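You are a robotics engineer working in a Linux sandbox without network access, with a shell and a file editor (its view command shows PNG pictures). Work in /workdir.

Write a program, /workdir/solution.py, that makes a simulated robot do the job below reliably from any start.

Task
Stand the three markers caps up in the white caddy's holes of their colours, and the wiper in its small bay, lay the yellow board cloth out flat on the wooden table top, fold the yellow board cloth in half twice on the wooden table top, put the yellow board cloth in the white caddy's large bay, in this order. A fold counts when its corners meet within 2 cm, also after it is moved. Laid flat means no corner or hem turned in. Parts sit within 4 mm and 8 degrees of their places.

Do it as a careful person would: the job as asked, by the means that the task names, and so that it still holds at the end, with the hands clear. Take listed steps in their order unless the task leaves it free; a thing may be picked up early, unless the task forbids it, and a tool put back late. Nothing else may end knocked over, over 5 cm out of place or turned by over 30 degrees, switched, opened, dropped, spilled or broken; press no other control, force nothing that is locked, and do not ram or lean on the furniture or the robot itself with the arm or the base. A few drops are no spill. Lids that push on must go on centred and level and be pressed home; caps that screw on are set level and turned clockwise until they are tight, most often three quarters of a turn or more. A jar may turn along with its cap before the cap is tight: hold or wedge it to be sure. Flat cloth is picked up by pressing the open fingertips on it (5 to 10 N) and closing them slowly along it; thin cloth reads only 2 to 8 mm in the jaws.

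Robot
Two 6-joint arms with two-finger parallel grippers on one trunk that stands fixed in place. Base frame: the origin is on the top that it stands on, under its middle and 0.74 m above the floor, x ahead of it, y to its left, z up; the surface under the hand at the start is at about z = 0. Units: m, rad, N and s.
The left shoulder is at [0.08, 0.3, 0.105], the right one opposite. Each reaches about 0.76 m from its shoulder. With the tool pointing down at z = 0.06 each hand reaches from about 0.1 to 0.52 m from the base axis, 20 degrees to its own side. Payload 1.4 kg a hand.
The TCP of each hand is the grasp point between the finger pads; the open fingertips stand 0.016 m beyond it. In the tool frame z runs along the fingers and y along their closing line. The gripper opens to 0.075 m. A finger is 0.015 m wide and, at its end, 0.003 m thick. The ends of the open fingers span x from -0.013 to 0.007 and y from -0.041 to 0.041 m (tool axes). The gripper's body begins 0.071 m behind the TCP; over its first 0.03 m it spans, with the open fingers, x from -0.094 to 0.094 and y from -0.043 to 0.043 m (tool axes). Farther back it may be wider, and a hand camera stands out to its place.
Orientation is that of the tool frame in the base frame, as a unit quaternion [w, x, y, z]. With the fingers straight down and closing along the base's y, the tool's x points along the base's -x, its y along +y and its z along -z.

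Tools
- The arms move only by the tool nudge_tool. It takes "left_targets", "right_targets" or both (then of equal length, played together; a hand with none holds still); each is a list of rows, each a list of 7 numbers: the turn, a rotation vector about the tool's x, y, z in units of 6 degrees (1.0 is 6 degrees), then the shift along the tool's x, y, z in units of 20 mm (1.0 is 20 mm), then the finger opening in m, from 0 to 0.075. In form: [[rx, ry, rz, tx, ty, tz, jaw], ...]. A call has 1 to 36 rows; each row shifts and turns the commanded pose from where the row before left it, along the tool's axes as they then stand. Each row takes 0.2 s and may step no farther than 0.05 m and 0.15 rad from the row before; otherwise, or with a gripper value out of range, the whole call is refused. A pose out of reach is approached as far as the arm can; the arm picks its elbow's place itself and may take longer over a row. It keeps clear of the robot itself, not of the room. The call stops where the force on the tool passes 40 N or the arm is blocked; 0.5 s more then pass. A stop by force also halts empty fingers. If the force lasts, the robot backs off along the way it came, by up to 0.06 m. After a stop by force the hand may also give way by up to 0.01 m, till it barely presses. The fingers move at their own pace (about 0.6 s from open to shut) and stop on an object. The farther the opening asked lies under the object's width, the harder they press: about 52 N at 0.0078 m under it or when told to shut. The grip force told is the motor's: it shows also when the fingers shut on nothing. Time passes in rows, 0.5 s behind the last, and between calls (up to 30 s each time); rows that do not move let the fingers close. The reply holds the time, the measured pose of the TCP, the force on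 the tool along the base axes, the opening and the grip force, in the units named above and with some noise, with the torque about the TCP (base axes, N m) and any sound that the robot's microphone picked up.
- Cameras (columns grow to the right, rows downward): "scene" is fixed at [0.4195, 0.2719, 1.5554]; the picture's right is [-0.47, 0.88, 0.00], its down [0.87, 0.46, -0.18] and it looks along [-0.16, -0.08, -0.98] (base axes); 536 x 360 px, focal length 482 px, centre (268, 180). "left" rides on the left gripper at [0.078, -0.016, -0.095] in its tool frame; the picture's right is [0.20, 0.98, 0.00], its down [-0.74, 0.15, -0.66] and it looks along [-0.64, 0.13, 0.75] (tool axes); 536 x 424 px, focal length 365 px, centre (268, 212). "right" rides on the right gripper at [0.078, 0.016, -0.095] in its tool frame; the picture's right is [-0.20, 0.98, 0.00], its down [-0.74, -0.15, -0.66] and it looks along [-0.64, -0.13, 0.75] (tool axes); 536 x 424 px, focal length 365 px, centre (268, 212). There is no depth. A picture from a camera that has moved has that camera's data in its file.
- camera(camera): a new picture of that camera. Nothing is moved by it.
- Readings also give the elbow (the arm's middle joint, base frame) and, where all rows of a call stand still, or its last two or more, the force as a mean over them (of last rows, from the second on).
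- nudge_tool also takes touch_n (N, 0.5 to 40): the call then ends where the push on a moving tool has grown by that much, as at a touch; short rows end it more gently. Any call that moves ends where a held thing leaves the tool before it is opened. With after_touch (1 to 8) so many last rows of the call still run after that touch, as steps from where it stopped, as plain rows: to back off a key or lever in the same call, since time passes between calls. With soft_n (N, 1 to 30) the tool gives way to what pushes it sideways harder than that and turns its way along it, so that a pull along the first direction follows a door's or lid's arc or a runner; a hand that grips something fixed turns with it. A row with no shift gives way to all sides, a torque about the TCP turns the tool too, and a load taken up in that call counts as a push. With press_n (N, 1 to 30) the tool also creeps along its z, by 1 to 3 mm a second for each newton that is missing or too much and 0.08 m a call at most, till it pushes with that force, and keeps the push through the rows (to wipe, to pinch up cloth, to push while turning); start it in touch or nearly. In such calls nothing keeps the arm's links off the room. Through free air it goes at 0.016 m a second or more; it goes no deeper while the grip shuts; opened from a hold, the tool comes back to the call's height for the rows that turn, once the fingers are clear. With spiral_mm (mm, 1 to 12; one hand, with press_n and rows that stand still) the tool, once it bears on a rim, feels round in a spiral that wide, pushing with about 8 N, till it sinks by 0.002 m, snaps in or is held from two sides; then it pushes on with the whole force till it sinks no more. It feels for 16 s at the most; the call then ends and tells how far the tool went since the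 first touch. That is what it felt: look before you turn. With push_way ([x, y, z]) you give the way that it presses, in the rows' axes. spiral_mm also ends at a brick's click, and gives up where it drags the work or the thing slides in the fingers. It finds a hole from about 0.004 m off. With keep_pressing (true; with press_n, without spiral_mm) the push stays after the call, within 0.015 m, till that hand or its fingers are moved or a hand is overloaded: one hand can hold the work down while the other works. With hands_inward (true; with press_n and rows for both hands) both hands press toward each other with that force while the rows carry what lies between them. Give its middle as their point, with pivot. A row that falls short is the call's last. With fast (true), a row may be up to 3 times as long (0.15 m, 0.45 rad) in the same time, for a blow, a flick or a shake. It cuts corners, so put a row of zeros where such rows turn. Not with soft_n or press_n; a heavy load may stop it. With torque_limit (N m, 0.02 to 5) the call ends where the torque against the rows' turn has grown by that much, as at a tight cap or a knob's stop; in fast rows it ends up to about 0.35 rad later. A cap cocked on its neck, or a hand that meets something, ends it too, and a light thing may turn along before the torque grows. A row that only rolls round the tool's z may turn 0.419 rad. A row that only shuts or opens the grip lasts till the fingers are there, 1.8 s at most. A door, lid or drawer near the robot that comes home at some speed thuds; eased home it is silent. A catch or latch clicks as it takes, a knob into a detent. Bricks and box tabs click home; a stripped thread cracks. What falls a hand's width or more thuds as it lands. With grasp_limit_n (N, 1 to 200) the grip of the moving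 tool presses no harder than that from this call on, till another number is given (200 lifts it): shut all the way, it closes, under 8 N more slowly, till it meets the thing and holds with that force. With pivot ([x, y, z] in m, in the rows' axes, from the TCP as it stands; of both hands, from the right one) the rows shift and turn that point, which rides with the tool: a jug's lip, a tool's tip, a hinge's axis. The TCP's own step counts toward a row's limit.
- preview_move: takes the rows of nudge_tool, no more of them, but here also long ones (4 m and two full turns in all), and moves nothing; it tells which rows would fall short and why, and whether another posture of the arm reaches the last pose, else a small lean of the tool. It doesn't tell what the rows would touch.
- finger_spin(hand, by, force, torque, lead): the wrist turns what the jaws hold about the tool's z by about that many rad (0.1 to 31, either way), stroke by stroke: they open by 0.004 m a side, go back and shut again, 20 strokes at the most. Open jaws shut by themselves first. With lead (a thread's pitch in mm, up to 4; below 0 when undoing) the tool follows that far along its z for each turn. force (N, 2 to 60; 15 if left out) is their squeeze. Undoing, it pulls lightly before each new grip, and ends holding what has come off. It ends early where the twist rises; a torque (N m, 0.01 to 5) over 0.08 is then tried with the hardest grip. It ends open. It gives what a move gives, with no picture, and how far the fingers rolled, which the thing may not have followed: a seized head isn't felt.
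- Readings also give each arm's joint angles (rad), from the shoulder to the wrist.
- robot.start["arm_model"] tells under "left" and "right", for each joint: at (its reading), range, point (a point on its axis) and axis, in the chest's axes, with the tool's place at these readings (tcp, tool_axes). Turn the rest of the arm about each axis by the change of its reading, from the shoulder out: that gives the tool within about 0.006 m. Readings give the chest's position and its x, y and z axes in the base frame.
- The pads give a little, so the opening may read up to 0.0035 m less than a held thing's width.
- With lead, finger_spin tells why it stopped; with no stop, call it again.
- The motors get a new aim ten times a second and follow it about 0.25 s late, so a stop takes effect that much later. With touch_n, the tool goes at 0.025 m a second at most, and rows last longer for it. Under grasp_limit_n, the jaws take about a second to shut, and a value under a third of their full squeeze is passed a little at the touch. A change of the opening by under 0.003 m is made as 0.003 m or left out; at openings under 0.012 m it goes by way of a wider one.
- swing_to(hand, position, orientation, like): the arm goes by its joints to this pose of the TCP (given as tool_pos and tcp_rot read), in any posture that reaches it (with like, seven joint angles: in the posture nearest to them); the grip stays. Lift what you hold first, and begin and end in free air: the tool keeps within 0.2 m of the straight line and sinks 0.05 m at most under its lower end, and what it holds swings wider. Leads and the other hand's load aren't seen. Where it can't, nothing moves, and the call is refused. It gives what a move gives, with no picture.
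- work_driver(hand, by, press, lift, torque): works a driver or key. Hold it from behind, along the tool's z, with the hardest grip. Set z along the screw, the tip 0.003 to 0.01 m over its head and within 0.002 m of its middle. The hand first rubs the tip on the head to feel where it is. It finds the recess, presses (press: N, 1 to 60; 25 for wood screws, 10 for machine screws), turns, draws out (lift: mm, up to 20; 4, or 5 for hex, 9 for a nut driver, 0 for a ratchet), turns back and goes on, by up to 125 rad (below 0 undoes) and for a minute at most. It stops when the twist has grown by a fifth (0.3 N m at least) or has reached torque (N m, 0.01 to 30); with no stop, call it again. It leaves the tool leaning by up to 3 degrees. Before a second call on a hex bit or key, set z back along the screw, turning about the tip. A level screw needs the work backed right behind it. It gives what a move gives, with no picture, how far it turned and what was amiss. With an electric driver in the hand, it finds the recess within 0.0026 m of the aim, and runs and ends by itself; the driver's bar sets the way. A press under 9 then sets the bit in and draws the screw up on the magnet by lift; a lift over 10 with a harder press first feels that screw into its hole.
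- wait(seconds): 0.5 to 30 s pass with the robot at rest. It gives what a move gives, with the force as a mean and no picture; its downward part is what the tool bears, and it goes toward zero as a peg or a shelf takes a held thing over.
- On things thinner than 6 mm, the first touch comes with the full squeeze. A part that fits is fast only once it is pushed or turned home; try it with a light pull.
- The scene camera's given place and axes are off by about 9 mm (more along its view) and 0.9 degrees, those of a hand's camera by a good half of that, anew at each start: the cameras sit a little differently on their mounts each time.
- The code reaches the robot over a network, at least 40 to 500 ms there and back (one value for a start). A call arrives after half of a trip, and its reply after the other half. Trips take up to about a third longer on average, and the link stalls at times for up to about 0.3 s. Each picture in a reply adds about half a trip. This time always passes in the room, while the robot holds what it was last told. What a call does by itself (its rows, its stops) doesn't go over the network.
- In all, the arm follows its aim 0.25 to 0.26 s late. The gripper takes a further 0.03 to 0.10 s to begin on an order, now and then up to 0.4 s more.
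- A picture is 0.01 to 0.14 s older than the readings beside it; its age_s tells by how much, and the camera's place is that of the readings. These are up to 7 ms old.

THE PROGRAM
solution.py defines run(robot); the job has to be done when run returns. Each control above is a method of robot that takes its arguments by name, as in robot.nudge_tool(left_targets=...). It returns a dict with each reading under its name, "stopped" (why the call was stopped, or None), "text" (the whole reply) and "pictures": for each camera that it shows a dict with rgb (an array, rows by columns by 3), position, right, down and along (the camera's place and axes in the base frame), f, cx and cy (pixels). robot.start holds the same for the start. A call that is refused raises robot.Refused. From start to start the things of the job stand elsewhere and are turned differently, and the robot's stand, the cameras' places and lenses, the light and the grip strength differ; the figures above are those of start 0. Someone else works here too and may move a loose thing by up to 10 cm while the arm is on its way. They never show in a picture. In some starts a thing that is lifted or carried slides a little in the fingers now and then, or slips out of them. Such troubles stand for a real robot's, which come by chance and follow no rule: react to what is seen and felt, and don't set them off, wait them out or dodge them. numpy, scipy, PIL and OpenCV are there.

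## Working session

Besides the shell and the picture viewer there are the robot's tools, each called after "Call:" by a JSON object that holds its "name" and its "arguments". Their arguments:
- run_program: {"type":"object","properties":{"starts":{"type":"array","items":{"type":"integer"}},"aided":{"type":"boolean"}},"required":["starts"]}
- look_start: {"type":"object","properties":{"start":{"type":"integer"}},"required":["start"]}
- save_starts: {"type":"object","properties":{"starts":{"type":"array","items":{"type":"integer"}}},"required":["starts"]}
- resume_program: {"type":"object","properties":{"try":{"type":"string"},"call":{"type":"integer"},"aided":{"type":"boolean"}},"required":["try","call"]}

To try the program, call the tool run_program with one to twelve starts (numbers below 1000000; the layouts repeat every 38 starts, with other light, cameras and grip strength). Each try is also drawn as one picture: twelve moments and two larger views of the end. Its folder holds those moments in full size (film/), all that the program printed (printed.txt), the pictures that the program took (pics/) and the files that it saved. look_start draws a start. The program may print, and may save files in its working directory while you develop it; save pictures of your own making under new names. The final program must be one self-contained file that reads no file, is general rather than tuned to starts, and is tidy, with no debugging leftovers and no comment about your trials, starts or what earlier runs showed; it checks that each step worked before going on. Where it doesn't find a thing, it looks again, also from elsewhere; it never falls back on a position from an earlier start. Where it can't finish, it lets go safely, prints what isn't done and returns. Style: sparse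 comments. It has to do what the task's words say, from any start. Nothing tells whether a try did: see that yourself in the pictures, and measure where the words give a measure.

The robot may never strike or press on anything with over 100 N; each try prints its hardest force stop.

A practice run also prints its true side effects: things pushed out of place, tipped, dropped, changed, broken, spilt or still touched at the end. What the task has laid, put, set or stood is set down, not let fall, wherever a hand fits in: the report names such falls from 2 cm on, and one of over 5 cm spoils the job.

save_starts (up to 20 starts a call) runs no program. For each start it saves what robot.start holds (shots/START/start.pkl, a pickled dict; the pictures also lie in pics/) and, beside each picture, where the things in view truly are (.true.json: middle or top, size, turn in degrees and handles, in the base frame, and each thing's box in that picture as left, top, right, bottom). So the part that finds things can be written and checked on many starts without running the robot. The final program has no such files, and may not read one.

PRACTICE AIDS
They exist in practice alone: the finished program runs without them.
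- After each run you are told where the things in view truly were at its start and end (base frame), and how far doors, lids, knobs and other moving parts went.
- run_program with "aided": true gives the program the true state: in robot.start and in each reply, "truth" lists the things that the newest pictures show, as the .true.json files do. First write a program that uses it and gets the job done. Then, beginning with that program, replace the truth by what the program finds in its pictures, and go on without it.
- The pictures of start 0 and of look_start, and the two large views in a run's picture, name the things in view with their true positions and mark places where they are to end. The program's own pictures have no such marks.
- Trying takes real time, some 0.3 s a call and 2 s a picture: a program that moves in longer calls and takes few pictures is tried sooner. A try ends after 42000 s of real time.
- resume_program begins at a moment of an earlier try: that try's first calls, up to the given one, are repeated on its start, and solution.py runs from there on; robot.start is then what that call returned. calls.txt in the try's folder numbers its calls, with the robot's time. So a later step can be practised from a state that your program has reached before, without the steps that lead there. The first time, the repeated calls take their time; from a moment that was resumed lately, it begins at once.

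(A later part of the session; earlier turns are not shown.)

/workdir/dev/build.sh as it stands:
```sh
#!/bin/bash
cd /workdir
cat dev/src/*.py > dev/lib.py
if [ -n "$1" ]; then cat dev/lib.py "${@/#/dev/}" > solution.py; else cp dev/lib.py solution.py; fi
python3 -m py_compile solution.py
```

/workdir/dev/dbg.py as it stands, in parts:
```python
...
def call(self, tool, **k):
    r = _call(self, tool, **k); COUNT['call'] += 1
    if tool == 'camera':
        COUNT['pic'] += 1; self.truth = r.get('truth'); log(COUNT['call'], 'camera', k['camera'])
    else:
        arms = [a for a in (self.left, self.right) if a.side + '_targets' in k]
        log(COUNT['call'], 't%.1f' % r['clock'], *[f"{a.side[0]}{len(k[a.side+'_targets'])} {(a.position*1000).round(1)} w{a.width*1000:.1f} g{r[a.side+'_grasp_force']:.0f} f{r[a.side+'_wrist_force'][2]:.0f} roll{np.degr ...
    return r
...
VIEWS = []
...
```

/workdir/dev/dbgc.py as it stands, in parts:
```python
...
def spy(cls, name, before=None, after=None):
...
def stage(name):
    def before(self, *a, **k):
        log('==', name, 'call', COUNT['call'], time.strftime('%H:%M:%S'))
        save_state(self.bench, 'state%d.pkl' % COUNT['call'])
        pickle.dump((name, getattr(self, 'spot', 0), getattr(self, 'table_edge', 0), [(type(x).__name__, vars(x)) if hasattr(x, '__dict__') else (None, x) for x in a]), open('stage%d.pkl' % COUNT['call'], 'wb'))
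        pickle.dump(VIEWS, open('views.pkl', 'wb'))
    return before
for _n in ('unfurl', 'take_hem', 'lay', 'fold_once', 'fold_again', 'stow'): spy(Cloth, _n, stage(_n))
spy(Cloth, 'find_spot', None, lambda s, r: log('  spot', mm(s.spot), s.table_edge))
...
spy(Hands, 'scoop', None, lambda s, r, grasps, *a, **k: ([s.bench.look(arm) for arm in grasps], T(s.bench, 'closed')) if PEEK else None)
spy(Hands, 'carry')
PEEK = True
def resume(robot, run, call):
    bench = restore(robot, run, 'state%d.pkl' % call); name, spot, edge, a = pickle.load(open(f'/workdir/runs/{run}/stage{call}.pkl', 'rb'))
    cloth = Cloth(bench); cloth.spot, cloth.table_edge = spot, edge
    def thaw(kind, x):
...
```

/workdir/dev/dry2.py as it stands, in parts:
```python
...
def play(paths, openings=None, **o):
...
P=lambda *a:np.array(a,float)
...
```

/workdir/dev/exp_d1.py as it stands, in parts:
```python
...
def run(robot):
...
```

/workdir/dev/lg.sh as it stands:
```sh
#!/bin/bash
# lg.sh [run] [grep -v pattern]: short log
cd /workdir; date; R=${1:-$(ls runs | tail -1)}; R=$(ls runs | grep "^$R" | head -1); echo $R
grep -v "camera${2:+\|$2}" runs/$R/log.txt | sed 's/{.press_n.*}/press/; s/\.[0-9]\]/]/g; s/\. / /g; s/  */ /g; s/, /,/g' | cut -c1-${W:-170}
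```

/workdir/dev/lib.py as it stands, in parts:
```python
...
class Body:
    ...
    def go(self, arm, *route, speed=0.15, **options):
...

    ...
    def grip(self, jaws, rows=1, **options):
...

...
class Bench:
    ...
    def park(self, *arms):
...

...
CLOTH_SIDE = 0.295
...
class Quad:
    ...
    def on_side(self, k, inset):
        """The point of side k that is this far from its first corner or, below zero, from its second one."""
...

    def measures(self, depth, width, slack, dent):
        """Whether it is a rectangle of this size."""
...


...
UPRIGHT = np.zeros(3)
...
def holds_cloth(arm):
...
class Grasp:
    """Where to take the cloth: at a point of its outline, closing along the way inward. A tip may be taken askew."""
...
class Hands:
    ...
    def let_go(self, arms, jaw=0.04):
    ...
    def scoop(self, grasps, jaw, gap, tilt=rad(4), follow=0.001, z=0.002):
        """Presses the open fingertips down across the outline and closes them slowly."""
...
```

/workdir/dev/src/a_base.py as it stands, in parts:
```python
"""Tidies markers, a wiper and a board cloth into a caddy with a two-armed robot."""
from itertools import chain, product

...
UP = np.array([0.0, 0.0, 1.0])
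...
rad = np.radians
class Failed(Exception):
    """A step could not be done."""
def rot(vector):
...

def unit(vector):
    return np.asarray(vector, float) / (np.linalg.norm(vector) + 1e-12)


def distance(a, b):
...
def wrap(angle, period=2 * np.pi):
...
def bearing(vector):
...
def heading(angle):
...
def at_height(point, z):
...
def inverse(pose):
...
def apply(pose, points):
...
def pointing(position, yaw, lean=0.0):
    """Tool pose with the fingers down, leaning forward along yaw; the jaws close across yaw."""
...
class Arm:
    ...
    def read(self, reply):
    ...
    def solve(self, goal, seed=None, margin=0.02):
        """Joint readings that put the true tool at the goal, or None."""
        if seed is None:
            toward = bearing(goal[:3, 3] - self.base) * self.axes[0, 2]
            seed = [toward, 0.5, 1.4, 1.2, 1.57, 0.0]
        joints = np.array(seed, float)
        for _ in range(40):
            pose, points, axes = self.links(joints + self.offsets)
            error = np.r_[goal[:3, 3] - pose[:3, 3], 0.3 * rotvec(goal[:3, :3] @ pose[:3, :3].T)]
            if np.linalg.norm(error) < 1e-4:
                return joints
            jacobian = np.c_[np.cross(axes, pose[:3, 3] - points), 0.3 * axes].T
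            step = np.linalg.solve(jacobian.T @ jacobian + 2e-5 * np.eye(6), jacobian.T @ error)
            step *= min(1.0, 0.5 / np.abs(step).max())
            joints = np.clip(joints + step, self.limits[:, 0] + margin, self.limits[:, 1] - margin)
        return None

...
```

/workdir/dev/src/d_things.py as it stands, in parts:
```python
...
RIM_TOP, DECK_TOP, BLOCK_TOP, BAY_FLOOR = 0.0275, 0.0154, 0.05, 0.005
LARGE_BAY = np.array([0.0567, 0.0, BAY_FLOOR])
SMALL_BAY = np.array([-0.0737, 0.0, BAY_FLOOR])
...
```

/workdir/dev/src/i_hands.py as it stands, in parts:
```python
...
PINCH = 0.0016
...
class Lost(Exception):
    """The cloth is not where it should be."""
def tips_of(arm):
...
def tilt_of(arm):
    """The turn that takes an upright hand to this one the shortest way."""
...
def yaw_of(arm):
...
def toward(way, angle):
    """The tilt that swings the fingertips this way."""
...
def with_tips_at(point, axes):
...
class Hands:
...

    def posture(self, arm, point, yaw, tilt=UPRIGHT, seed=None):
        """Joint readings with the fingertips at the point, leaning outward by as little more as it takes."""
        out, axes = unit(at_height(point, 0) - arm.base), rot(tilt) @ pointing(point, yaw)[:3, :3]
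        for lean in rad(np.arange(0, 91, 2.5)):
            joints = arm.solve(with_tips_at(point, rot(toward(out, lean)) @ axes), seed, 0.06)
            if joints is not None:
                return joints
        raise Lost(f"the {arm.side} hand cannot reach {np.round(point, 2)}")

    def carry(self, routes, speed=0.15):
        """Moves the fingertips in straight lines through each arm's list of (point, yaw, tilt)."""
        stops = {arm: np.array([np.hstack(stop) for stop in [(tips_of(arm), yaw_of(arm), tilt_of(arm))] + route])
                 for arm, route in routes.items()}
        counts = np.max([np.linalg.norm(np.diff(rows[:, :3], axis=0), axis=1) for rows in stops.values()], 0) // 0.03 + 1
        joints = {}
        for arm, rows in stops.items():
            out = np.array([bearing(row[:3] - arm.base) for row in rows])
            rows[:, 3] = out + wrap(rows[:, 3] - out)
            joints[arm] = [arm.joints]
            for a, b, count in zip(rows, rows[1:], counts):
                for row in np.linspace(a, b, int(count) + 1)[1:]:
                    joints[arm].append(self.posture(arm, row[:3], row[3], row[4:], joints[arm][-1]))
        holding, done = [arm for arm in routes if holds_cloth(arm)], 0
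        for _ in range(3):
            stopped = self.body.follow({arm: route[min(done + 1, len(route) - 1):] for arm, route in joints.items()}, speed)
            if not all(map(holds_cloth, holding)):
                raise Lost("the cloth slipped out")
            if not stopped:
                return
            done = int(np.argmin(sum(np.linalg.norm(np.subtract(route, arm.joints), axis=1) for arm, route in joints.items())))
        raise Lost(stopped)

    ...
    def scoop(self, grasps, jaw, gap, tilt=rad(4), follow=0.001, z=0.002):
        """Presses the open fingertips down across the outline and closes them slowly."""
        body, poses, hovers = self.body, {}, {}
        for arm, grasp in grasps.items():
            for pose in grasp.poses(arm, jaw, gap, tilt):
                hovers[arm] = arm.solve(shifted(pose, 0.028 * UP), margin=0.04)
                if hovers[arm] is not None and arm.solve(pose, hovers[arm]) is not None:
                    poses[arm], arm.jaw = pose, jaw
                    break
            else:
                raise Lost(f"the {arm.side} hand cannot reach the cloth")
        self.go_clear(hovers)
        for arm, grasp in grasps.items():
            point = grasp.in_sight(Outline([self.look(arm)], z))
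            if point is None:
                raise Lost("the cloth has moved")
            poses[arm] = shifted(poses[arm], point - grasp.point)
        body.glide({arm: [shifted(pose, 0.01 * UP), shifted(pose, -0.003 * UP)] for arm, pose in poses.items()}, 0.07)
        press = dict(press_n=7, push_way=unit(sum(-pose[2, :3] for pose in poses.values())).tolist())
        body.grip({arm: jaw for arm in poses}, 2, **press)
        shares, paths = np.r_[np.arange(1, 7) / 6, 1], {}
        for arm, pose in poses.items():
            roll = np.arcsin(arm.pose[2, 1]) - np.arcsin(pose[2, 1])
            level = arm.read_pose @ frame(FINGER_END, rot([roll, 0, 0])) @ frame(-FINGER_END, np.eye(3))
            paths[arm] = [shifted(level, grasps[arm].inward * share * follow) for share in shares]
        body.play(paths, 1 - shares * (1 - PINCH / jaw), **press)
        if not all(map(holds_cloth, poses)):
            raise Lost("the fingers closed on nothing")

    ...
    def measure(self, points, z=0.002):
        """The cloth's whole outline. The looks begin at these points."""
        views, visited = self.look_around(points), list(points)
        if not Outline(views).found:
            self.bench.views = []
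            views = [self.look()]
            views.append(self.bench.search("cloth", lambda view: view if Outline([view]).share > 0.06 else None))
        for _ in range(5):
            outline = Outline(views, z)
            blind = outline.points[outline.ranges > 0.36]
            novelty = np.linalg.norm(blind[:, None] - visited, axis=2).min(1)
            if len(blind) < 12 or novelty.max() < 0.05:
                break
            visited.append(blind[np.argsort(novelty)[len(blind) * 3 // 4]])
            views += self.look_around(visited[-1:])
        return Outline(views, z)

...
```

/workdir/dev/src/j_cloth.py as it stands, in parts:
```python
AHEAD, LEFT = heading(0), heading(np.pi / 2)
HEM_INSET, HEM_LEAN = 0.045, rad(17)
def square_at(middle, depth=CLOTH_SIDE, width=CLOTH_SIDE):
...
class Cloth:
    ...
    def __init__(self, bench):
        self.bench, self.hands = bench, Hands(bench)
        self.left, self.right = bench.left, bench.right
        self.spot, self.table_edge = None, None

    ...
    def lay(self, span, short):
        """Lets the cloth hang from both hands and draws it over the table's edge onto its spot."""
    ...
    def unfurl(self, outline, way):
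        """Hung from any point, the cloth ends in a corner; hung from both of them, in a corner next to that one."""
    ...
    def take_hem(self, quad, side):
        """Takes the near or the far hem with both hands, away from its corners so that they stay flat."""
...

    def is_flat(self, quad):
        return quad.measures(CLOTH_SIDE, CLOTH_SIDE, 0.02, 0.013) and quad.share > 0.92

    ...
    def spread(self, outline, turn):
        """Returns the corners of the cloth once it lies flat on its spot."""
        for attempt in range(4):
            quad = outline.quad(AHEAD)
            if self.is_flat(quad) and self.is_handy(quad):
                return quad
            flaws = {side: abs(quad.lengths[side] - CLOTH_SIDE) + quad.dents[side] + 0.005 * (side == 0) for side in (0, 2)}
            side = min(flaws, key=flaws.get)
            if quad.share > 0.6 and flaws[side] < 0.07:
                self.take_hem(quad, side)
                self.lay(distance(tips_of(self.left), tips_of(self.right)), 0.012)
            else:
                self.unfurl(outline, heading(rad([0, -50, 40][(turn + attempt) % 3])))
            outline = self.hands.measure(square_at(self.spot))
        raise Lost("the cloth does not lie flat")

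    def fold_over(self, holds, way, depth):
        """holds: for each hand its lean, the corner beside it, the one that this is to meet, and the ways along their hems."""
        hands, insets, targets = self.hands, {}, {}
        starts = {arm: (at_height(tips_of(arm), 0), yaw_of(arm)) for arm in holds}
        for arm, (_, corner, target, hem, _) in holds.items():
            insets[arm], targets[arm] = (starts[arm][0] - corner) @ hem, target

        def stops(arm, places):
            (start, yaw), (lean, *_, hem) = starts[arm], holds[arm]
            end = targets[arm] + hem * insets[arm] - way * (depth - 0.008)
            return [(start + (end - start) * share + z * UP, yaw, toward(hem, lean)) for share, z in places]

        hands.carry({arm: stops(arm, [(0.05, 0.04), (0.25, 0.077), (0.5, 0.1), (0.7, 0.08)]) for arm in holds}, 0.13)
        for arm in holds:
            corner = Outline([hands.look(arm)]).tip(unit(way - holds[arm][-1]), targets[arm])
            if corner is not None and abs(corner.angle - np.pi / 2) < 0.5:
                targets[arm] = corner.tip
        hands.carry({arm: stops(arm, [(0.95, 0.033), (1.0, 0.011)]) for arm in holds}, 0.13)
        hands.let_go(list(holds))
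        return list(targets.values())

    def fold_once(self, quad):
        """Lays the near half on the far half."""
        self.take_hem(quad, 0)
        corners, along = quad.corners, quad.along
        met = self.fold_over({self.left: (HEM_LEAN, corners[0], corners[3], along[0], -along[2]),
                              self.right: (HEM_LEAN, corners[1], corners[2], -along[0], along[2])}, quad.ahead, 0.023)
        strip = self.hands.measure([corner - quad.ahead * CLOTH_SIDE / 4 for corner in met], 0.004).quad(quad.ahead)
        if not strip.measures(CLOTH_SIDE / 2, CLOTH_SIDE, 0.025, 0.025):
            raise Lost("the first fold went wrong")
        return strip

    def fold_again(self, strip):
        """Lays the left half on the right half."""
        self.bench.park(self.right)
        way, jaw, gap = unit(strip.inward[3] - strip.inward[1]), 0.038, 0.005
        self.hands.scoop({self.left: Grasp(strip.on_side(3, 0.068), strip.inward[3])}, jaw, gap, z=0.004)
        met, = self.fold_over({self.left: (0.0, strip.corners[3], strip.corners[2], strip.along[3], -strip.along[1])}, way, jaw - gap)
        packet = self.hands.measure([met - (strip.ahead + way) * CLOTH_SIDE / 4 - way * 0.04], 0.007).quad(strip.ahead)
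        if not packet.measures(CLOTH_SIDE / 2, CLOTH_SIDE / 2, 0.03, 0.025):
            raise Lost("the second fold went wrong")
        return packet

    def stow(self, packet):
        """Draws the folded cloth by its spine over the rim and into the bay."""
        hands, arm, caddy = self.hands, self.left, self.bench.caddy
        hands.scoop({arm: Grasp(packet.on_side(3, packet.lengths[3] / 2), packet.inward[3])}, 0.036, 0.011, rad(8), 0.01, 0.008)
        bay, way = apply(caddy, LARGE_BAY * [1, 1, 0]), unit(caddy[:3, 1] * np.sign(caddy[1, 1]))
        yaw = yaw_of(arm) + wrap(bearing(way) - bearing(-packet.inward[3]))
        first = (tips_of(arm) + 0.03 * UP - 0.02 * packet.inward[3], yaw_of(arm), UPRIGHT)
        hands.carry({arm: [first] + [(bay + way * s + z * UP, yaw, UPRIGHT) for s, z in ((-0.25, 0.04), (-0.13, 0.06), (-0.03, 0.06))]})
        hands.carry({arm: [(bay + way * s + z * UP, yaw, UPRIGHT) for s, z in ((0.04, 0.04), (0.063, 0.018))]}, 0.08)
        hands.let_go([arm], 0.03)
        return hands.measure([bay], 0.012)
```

View /workdir/view/a.png

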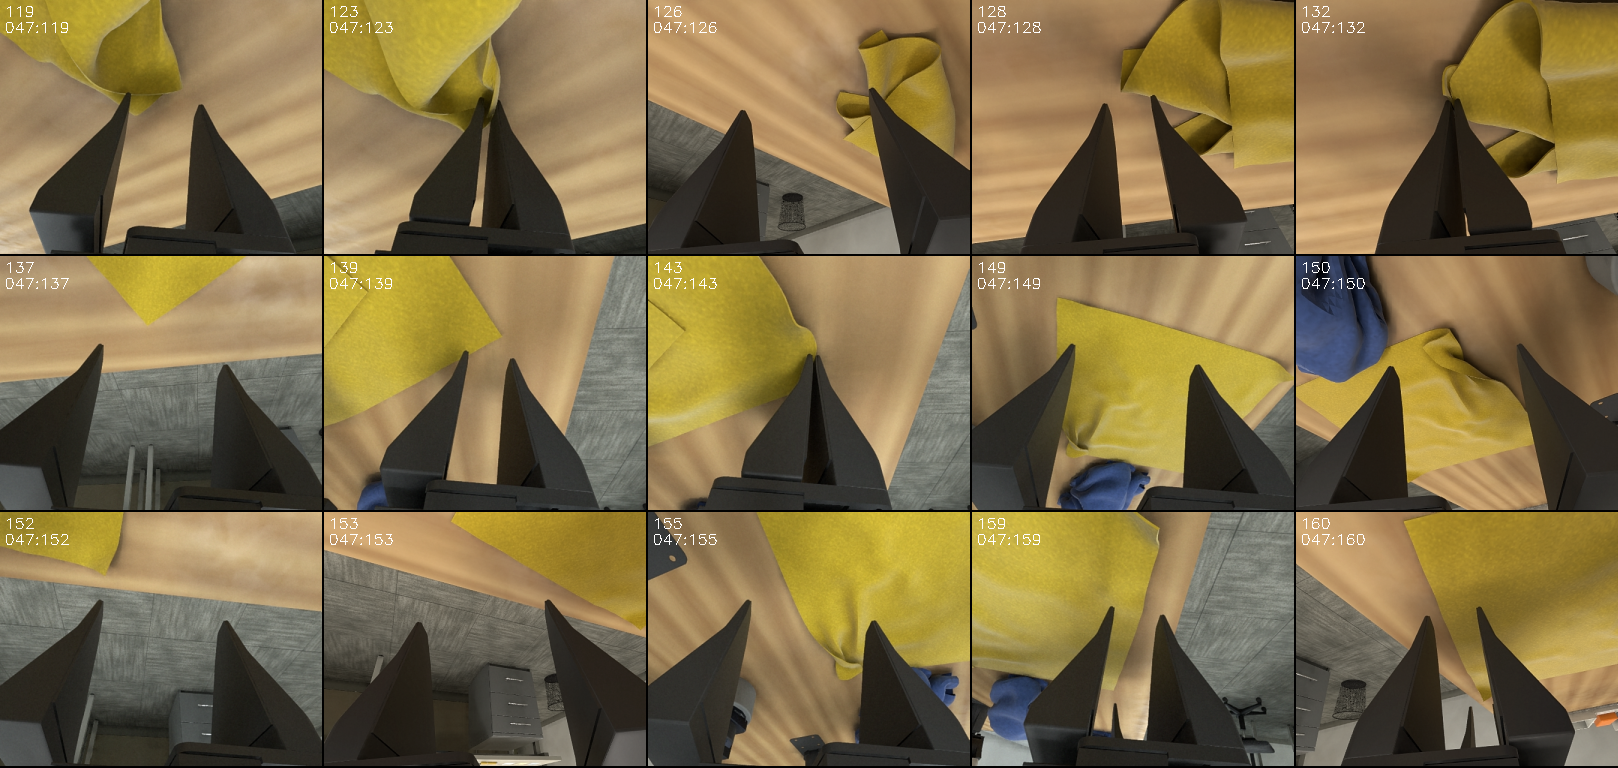

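```bash
cd /workdir; cat > dev/ed.py <<'E'
def sub(p,a,b):
    p='/workdir/dev/'+p; s=open(p).read(); assert s.count(a)==1,(p,a,s.count(a)); open(p,'w').write(s.replace(a,b))
def between(p,a,b,new):
    p='/workdir/dev/'+p; s=open(p).read(); assert s.count(a)==1,(p,a,s.count(a)); i=s.index(a); j=s.index(b,i) if b else len(s); open(p,'w').write(s[:i]+new+s[j:])
E
python3 - <<'E'
import sys; sys.path.insert(0,'dev'); from ed import *
sub('src/a_base.py','''        joints = np.array(seed, float)
        for _ in range(40):''','''        joints, sizes = np.array(seed, float), [np.inf] * 4
        for _ in range(40):''')
sub('src/a_base.py','''            if np.linalg.norm(error) < 1e-4:
                return joints
''','''            sizes.append(np.linalg.norm(error))
            if sizes[-1] < 1e-4:
                return joints
            if sizes[-1] > 0.9 * sizes[-5]:
                break
''')
sub('src/a_base.py','''def unit(vector):''','''def cross(a, b):
    return np.array([a[1] * b[2] - a[2] * b[1], a[2] * b[0] - a[0] * b[2], a[0] * b[1] - a[1] * b[0]])


def unit(vector):''') if 0 else None
between('src/i_hands.py','    def posture(','        holding, done','''    def postures(self, arm, rows):
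        """Joint readings for rows of fingertip position, yaw and tilt, leaning outward by as little more as it takes."""
        route, lean = [arm.joints], 0.0
        for row in rows:
            out, axes = unit(at_height(row, 0) - arm.base), rot(row[4:]) @ pointing(UP, row[3])[:3, :3]
            for lean in np.arange(max(lean - rad(7.5), 0), rad(91), rad(2.5)):
                joints = arm.solve(with_tips_at(row[:3], rot(toward(out, lean)) @ axes), route[-1], 0.06)
                if joints is not None:
                    break
            else:
                raise Lost(f"the {arm.side} hand cannot reach {np.round(row[:3], 2)}")
            route.append(joints)
        return route

    def carry(self, routes, speed=0.15):
        """Moves the fingertips in straight lines through each arm's list of (point, yaw, tilt)."""
        stops = {arm: np.array([np.hstack(stop) for stop in [(tips_of(arm), yaw_of(arm), tilt_of(arm))] + route])
                 for arm, route in routes.items()}
        counts = np.max([np.linalg.norm(np.diff(rows[:, :3], axis=0), axis=1) for rows in stops.values()], 0) // 0.03 + 1
        joints = {}
        for arm, rows in stops.items():
            out = np.array([bearing(row[:3] - arm.base) for row in rows])
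            rows[:, 3] = out + wrap(rows[:, 3] - out)
            joints[arm] = self.postures(arm, np.concatenate([np.linspace(a, b, int(count) + 1)[1:]
                                                             for a, b, count in zip(rows, rows[1:], counts)]))
''')
sub('src/i_hands.py','''        body.play(paths, 1 - shares * (1 - PINCH / jaw), **press)
''','''        stopped = body.play(paths, 1 - shares * (1 - PINCH / jaw), **press)
        for _ in range(3):
            stopped = stopped and body.grip({arm: PINCH for arm in poses}, 3, **press)
''')
sub('src/i_hands.py','outline.ranges > 0.36','outline.ranges > 0.4')
sub('src/j_cloth.py','self.hands.measure(square_at(self.spot))','self.hands.measure(square_at(self.spot - 0.03 * AHEAD, 0.23, 0.26))')
sub('dbgc.py',"        pickle.dump(VIEWS, open('views.pkl', 'wb'))\n","")
E
dev/build.sh; time python3 dev/dry2.py > /tmp/dry.txt; grep -c rows /tmp/dry.txt; grep "no IK" /tmp/dry.txt; sed -n '8p;22p;32p' /tmp/dry.txt; python3 - <<'E'
import sys; sys.path.insert(0,'dev')
from dry2 import *
import cProfile,pstats
def f():
    for k in range(300): L.solve(pointing(P(.3,.2,.05),0.3))
cProfile.run('f()','/tmp/p'); pstats.Stats('/tmp/p').sort_stats('cumtime').print_stats(12)
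E
```

```text
63
  rows 7 gap 0.595 self 0.212 ('l', [301, 406, -1], [-30, 12, 116, 53, 92, 51], 4)
  rows 7 gap 0.136 self 0.305 ('l', [422, 166, -2], [26, 34, 84, 64, 88, -73], 4)
  rows 2 gap 0.205 self 0.272 ('l', [468, 217, -2], [9, 38, 77, 64, 72, -79], 17) ('r', [468, 12, -2], [34, 60, 38, 71, 70, -53], 21)
Thu Dec 31 17:25:37 2026    /tmp/p

         358204 function calls in 0.779 seconds

   Ordered by: cumulative time
   List reduced from 88 to 12 due to restriction <12>

   ncalls  tottime  percall  cumtime  percall filename:lineno(function)
        1    0.000    0.000    0.779    0.779 {built-in method builtins.exec}
        1    0.000    0.000    0.779    0.779 <string>:1(<module>)
        1    0.002    0.002    0.779    0.779 <stdin>:4(f)
      300    0.057    0.000    0.759    0.003 /workdir/dev/lib.py:172(solve)
     1200    0.104    0.000    0.306    0.000 /workdir/dev/lib.py:142(links)
     1200    0.058    0.000    0.197    0.000 /workdir/dev/lib.py:26(rotvec)
     7800    0.012    0.000    0.104    0.000 /workdir/dev/lib.py:22(rot)
     7800    0.086    0.000    0.086    0.000 {Rodrigues}
     7500    0.019    0.000    0.059    0.000 /workdir/dev/lib.py:59(frame)


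real	0m5.783s
user	0m5.695s
sys	0m0.141s
```

```bash
cd /workdir; python3 - <<'E'
import sys; sys.path.insert(0,'dev'); from ed import *
between('src/j_cloth.py','    def is_flat(','    def fold_over(','''    def spread(self, outline, quad, turn):
        """Lays the cloth anew from its better hem or, if it is bunched, from scratch."""
        flaws = {side: abs(quad.lengths[side] - CLOTH_SIDE) + quad.dents[side] + 0.005 * (side == 0) for side in (0, 2)}
        side = min(flaws, key=flaws.get)
        if quad.share > 0.6 and flaws[side] < 0.07 and self.setbacks < 2:
            self.take_hem(quad, side)
            self.lay(distance(tips_of(self.left), tips_of(self.right)), 0.012)
        else:
            self.unfurl(outline, heading(rad([0, -50, 40][turn % 3])))

''')
between('src/j_cloth.py','    def fold_once(',None,'''    def fold_once(self, quad):
        """Lays the near half on the far half."""
        self.take_hem(quad, 0)
        corners, along = quad.corners, quad.along
        return self.fold_over({self.left: (HEM_LEAN, corners[0], corners[3], along[0], -along[2]),
                               self.right: (HEM_LEAN, corners[1], corners[2], -along[0], along[2])}, quad.ahead, 0.023)

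    def fold_again(self, strip):
        """Lays the left half on the right half."""
        self.bench.park(self.right)
        way, jaw, gap = unit(strip.inward[3] - strip.inward[1]), 0.038 + 0.004 * self.setbacks, 0.005
        self.hands.scoop({self.left: Grasp(strip.on_side(3, 0.068), strip.inward[3])}, jaw, gap, z=0.004)
        if self.left.width < 0.0032:
            raise Lost("only one layer was caught")
        return self.fold_over({self.left: (0.0, strip.corners[3], strip.corners[2], strip.along[3], -strip.along[1])}, way, jaw - gap)

    def stow(self, packet):
        """Draws the folded cloth by its spine over the rim and into the bay."""
        hands, arm, caddy = self.hands, self.left, self.bench.caddy
        hands.scoop({arm: Grasp(packet.on_side(3, packet.lengths[3] / 2), packet.inward[3])}, 0.036, 0.011, rad(8), 0.01, 0.008)
        bay, way = apply(caddy, LARGE_BAY * [1, 1, 0]), unit(caddy[:3, 1] * np.sign(caddy[1, 1]))
        yaw = yaw_of(arm) + wrap(bearing(way) - bearing(-packet.inward[3]))
        first = (tips_of(arm) + 0.03 * UP - 0.02 * packet.inward[3], yaw_of(arm), UPRIGHT)
        hands.carry({arm: [first] + [(bay + way * s + z * UP, yaw, UPRIGHT) for s, z in ((-0.25, 0.04), (-0.13, 0.06), (-0.03, 0.06))]})
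        hands.carry({arm: [(bay + way * s + z * UP, yaw, UPRIGHT) for s, z in ((0.04, 0.04), (0.063, 0.018))]}, 0.08)
        hands.let_go([arm], 0.03)
        return bay

    def is_stowed(self, outline):
        inside = apply(inverse(self.bench.caddy), outline.points) - LARGE_BAY
        return outline.share > 0.18 and np.abs(inside[:, :2]).max() < BAY_HALF + 0.008

    def set_down(self):
        """Lowers whatever is still held onto the table and takes the hands off it."""
        high = [arm for arm in (self.left, self.right) if holds_cloth(arm) and tips_of(arm)[2] > 0.07]
        with suppress(Lost):
            if high:
                step = self.spot - at_height(np.mean([tips_of(arm) for arm in high], 0), 0)
                self.hands.carry({arm: [(tips_of(arm) + step, yaw_of(arm), UPRIGHT),
                                        (at_height(tips_of(arm) + step - 0.08 * AHEAD, 0.04), yaw_of(arm), UPRIGHT)] for arm in high})
        self.hands.let_go([self.left, self.right])

    def put_away(self, looks, folds=0):
        """Measures the cloth, takes the step that its shape calls for, and so on till it lies folded in the bay."""
        half, met, unfurled = CLOTH_SIDE / 2, [], 0
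        for _ in range(18):
            outline = self.hands.measure(looks, (0.002, 0.004, 0.008)[folds])
            quad = outline.quad(AHEAD)
            looks = square_at(self.spot - 0.03 * AHEAD, 0.23, 0.26)
            if folds == 2 and self.is_stowed(outline):
                return
            try:
                if folds == 2 and quad.measures(half, half, 0.03, 0.025) and self.setbacks < 4:
                    looks = [self.stow(quad)]
                elif folds and quad.measures(half, CLOTH_SIDE, 0.025, 0.025) and self.setbacks < 4:
                    met, folds = self.fold_again(quad), 2
                    looks = [met[0] - 0.07 * AHEAD + 0.04 * LEFT]
                elif self.is_flat(quad) and self.is_handy(quad):
                    met, folds = self.fold_once(quad), 1
                    looks = [corner - 0.08 * AHEAD for corner in met]
                else:
                    folds, unfurled = 0, unfurled + 1
                    self.spread(outline, quad, unfurled - 1)
                self.setbacks = 0
            except Lost:
                self.setbacks += 1
                self.set_down()
        raise Failed("the cloth could not be folded and put away")

    def is_flat(self, quad):
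        return quad.measures(CLOTH_SIDE, CLOTH_SIDE, 0.02, 0.013) and quad.share > 0.92

    def is_handy(self, quad):
        return np.abs(quad.corners - square_at(self.spot)).max() < 0.05 and quad.corners[:, 0].max() < self.table_edge
''')
sub('src/j_cloth.py','self.spot, self.table_edge = None, None','self.spot, self.table_edge, self.setbacks = None, None, 0')
sub('src/a_base.py','from itertools','from contextlib import suppress\nfrom itertools')
sub('src/d_things.py','LARGE_BAY = np.array([0.0567, 0.0, BAY_FLOOR])','LARGE_BAY, BAY_HALF = np.array([0.0567, 0.0, BAY_FLOOR]), 0.093')
sub('dbgc.py',"'fold_again', 'stow')","'fold_again', 'stow', 'set_down')")
sub('dbgc.py',"spy(Hands, 'carry')\n","spy(Hands, 'carry'); spy(Cloth, 'fold_again')\n")
sub('dbg.py',"r['stopped'] or ''","(r['stopped'] or '')[:70]")
E
cat > dev/exp_d2.py <<'E'
@guarded
def run(robot):
    cloth, a = resume(robot, '047_start3', 157); bench = cloth.bench
    for w in (0.0016, 0.03):
        bench.body.grip({bench.left: w, bench.right: w}); bench.body.grip({bench.left: w, bench.right: w}, 2)
    cloth.take_hem(*a); cloth.lay(distance(tips_of(cloth.left), tips_of(cloth.right)), 0.012)
    cloth.put_away(square_at(cloth.spot - 0.03 * AHEAD, 0.23, 0.26))
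E
dev/build.sh dbg.py dbgc.py exp_d2.py
```

```text
(no output)
```

Call:
{"name": "resume_program", "arguments": {"try": "047_start3", "call": 157, "aided": true}}

```text
start 3: the program ran to its end; ended at 366 s after 11 calls; force stops 0; side effects: board cloth is still touched; picture: runs/048_start3/film.png
truly, at the start (base frame, m): red board marker middle [0.311, 0.286, 0.01], turned 88.0 degrees; green board marker middle [0.401, 0.379, 0.01], turned 79.0 degrees; blue board marker middle [0.386, 0.459, 0.01], turned 90.0 degrees; orange board wiper middle [0.406, 0.526, 0.015], turned -180.0 degrees; yellow board cloth middle [0.189, 0.436, 0.018], its own corners [[0.189, 0.353, 0.001], [0.083, 0.466, 0.002], [0.147, 0.486, 0.019], [0.291, 0.414, 0.001]], 29% lying open; wooden table top top [0.151, 0.035, 0.0], turned 90.0 degrees; white caddy's large bay top [0.36, 0.665, 0.005], turned 90.0 degrees; white caddy middle [0.303, 0.665, 0.025], turned 90.0 degrees; blue t-shirt middle [0.267, -0.162, 0.025], its own corners (two of the hem, then the upper outer ends) [[0.353, -0.161, 0.002], [0.269, -0.129, 0.014], [0.29, -0.261, 0.001], [0.283, -0.088, 0.001]], the middle of its top edge [0.201, -0.249, 0.003], 19% lying open; folded blue t-shirt middle [0.315, -0.532, 0.031], turned 91.0 degrees; folded blue t-shirt middle [0.307, -0.537, 0.01], turned 89.0 degrees
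truly, at the end (base frame, m): red board marker middle [0.173, 0.606, 0.072], turned 4.0 degrees; green board marker middle [0.173, 0.664, 0.072], turned -3.0 degrees; blue board marker middle [0.172, 0.727, 0.072], turned 3.0 degrees; orange board wiper middle [0.228, 0.666, 0.02], turned -90.0 degrees; yellow board cloth middle [0.315, 0.095, 0.002], its own corners [[0.194, 0.262, 0.001], [0.15, -0.018, 0.014], [0.43, -0.064, 0.002], [0.479, 0.211, 0.02]], 94% lying open; wooden table top top [0.151, 0.035, 0.0], turned 90.0 degrees; white caddy's large bay top [0.36, 0.665, 0.005], turned 90.0 degrees; blue t-shirt middle [0.267, -0.162, 0.025], its own corners (two of the hem, then the upper outer ends) [[0.353, -0.161, 0.002], [0.269, -0.129, 0.014], [0.29, -0.261, 0.001], [0.283, -0.088, 0.001]], the middle of its top edge [0.201, -0.249, 0.003], 19% lying open
Traceback (most recent call last):
  File "solution.py", line 1680, in run
    try: f(robot)
         ~^^^^^^^
  File "solution.py", line 1755, in run
    cloth.take_hem(*a); cloth.lay(distance(tips_of(cloth.left), tips_of(cloth.right)), 0.012)
    ~~~~~~~~~~~~~~^^^^
  File "solution.py", line 1719, in g
    try: r = f(self, *a, **k)
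             ~^^^^^^^^^^^^^^^
  File "solution.py", line 1516, in take_hem
    self.hands.scoop(grasps, 0.028, 0.005)
    ~~~~~~~~~~~~~~~~^^^^^^^^^^^^^^^^^^^^^^
  File "solution.py", line 1719, in g
    try: r = f(self, *a, **k)
             ~^^^^^^^^^^^^^^^
  File "solution.py", line 1364, in scoop
    raise Lost("the fingers closed on nothing")
<run_path>.Lost: the fingers closed on nothing
```

```bash
cd /workdir; dev/lg.sh
```

```text
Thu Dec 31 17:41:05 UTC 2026
048_start3
1 t349.4 {'seconds': 0.5} 
159 t350.9 l1 [212.1 160.3 124] w1.6 g0 f0 roll-0.2 r1 [379.2 -85.2 123] w1.3 g0 f0 roll-0.0 
160 t352.3 l2 [212 160.4 124] w1.6 g0 f0 roll-0.2 r2 [379.1 -85.2 123] w1.3 g0 f0 roll-0.0 
161 t353.6 l1 [212.1 160.5 124] w29.6 g0 f1 roll-0.3 r1 [379.1 -85.2 123] w30.3 g0 f1 roll-0.0 
162 t354.9 l2 [212.1 160.5 124] w29.6 g0 f0 roll-0.3 r2 [379.1 -85.2 123] w30.3 g0 f1 roll-0.0 
== take_hem call 162 17:39:43
163 t357.9 l10 [468.4 163.8 49] w29.6 g0 f-1 roll-3.3 r10 [424.6 -41.5 44] w27.3 g0 f0 roll4.0 
 sight [474,159,0] [-3,1,0]
 sight [435,-37,0] [1,0,0]
166 t361.1 l4 [464.6 162.4 15 ] w29.5 g0 f3 roll-3.9 r4 [428 -36.3 20] w27.3 g0 f1 roll3.8 
167 t362.4 l2 [464.6 162.4 14] w29.5 g0 f6 roll-3.5 r2 [428.9 -37.1 14] w27.3 g0 f-0 roll3.7 press 
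168 t365.4 l7 [465.3 161.5 14] w2.0 g15 f9 roll-3.1 r7 [431.7 -31.7 12] w2.0 g0 f5 roll2.7 press 
 !! scoop the fingers closed on nothing
Traceback (most recent call last):
 File "solution.py",line 1680,in run
 try: f(robot)
 ~^^^^^^^
 File "solution.py",line 1755,in run
 cloth.take_hem(*a); cloth.lay(distance(tips_of(cloth.left),tips_of(cloth.right)),0.012)
 ~~~~~~~~~~~~~~^^^^
 File "solution.py",line 1719,in g
 try: r = f(self,*a,**k)
 ~^^^^^^^^^^^^^^^
 File "solution.py",line 1516,in take_hem
 self.hands.scoop(grasps,0.028,0.005)
 ~~~~~~~~~~~~~~~~^^^^^^^^^^^^^^^^^^^^^^
 File "solution.py",line 1719,in g
 try: r = f(self,*a,**k)
 ~^^^^^^^^^^^^^^^
 File "solution.py",line 1364,in scoop
 raise Lost("the fingers closed on nothing")
<run_path>.Lost: the fingers closed on nothing
```

```bash
cd /workdir; grep -h -B3 "TRUTH closed" runs/03[0-8]_start3/log.txt | grep -o "w[0-9.]* " | paste -sd' '; grep -h VARIANT runs/03[0-8]_start3/log.txt | cut -c1-90; sed -n '/fit 8[0-9] wiper/,$p' runs/011_start3/log.txt | cut -c1-130 | tail -42
```

```text
w5.7  w2.6  w2.7  w2.0  w1.8  w5.1  w43.9  w2.9  w43.7  w4.0  w30.4  w1.8  w30.4  w2.0  w35.9  w0.0  w35.7  w2.3  w30.4  w5.0  w30.1  w1.8 
VARIANT jaw=.03,gap=.01,tilt=7,force=6,slide=0,follow=0.025,steps=6 14:51:09
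VARIANT jaw=.025,gap=.01,tilt=18,force=5,slide=0.035,follow=0.01,steps=5 14:53:41
VARIANT jaw=.025,gap=.01,tilt=45,force=5,slide=0.04,follow=0.005,steps=5 14:57:21
VARIANT jaw=.036,gap=.011,tilt=8,z=0.008 15:05:17
VARIANT fold=1,jaw=.034,gap=.012,tilt=10 15:09:13
VARIANT jaw=.044,gap=.011,tilt=4,steps=8 15:16:04
VARIANT jaw=.03,gap=.011,tilt=4,force=11 15:21:37
VARIANT jaw=.036,gap=-.01,tilt=0,force=9,follow=0.002,steps=7 15:27:24
VARIANT jaw=.03,gap=.011,tilt=4,lean0=-10 15:32:55
   miss 1.3 dz -0.1
88 t185.1 l5 [231.8 657.8  68.1] w40.6 f[-0.8 -0.6 -0.2]   
   miss 1.7 dz -0.2
89 camera left
   fit 89 wiper_edges 0.91 70 [ 2.5  0.4 46.3] [   0.  -163.1   -0.5]
   fit 89 caddy_edges 0.66 122 [303.9 672.    1. ] [0.6 0.2 0.8]
   miss 2.4 dz -0.2
90 t187.7 l5 [229.1 660.1  68.2] w40.6 f[1.2 3.3 0.5]   
   miss 2.5 dz -0.0
91 t189.6 l5 [231.5 658.3  68.7] w40.6 f[1.3 2.1 0.7]   
   miss 1.2 dz 0.4
92 t191.6 l5 [231.2 659.6  68.3] w40.6 f[0.1 0.9 0. ]   
   miss 0.6 dz 0.1
93 camera left
   fit 93 wiper_edges 0.99 75 [ 3.1  0.  45.2] [  -0.3 -162.4   -0.4]
   fit 93 caddy_edges 0.61 116 [305.6 670.9   0.8] [0.6 0.3 0.5]
   miss 2.3 dz 1.3
94 t194.2 l5 [231.9 658.6  65.1] w40.6 f[-0.2  0.1  0.2]   
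   miss 1.1 dz -2.0
95 t196.1 l5 [233.  658.8  67.2] w40.6 f[-0.5 -0.5 -0.9]   
   miss 0.4 dz 0.2
96 camera left
   fit 96 wiper_edges 0.99 75 [ 2.8  0.5 46.7] [  -0.2 -162.5   -0.6]
   fit 96 caddy_edges 0.62 115 [304.2 671.9   1.1] [0.6 0.2 0.7]
   miss 1.6 dz -1.3
97 t198.8 l5 [232.6 658.4  69.7] w40.6 f[1.3 2.3 1.8]   
   miss 1.9 dz 1.2
98 t200.7 l5 [232.9 658.8  69.3] w40.6 f[0.7 0.1 0.7]   
   miss 1.3 dz 0.8
99 t202.7 l5 [231.2 660.6  68.5] w40.6 f[0.5 0.5 1. ]   
   miss 1.9 dz 0.0
100 t204.6 l5 [231.8 658.3  67.9] w40.6 f[-1.5  0.   1.5]   
   miss 0.7 dz -0.6
101 camera left
   fit 101 wiper_edges 0.99 75 [ 2.6  0.4 46.5] [  -0.2 -162.8   -0.9]
   fit 101 caddy_edges 0.62 115 [303.7 672.    1.2] [0.6 0.2 0.7]
   miss 1.2 dz -0.6
102 t207.1 l4 [230.8 660.   50.3] w40.6 f[0.9 1.2 2.1] {'touch_n': 6}  
103 t208.5 l1 [230.5 659.9  49.6] w49.6 f[-0.35 -0.79  0.64]   
104 t210.2 l4 [277.  661.   84.5] w49.6 f[-1.9 -2.8 -0.4]   
105 t214.0 l14 [265.9 300.8 125.4] w49.6 f[2.9 0.9 1.4]   
106 camera left
```

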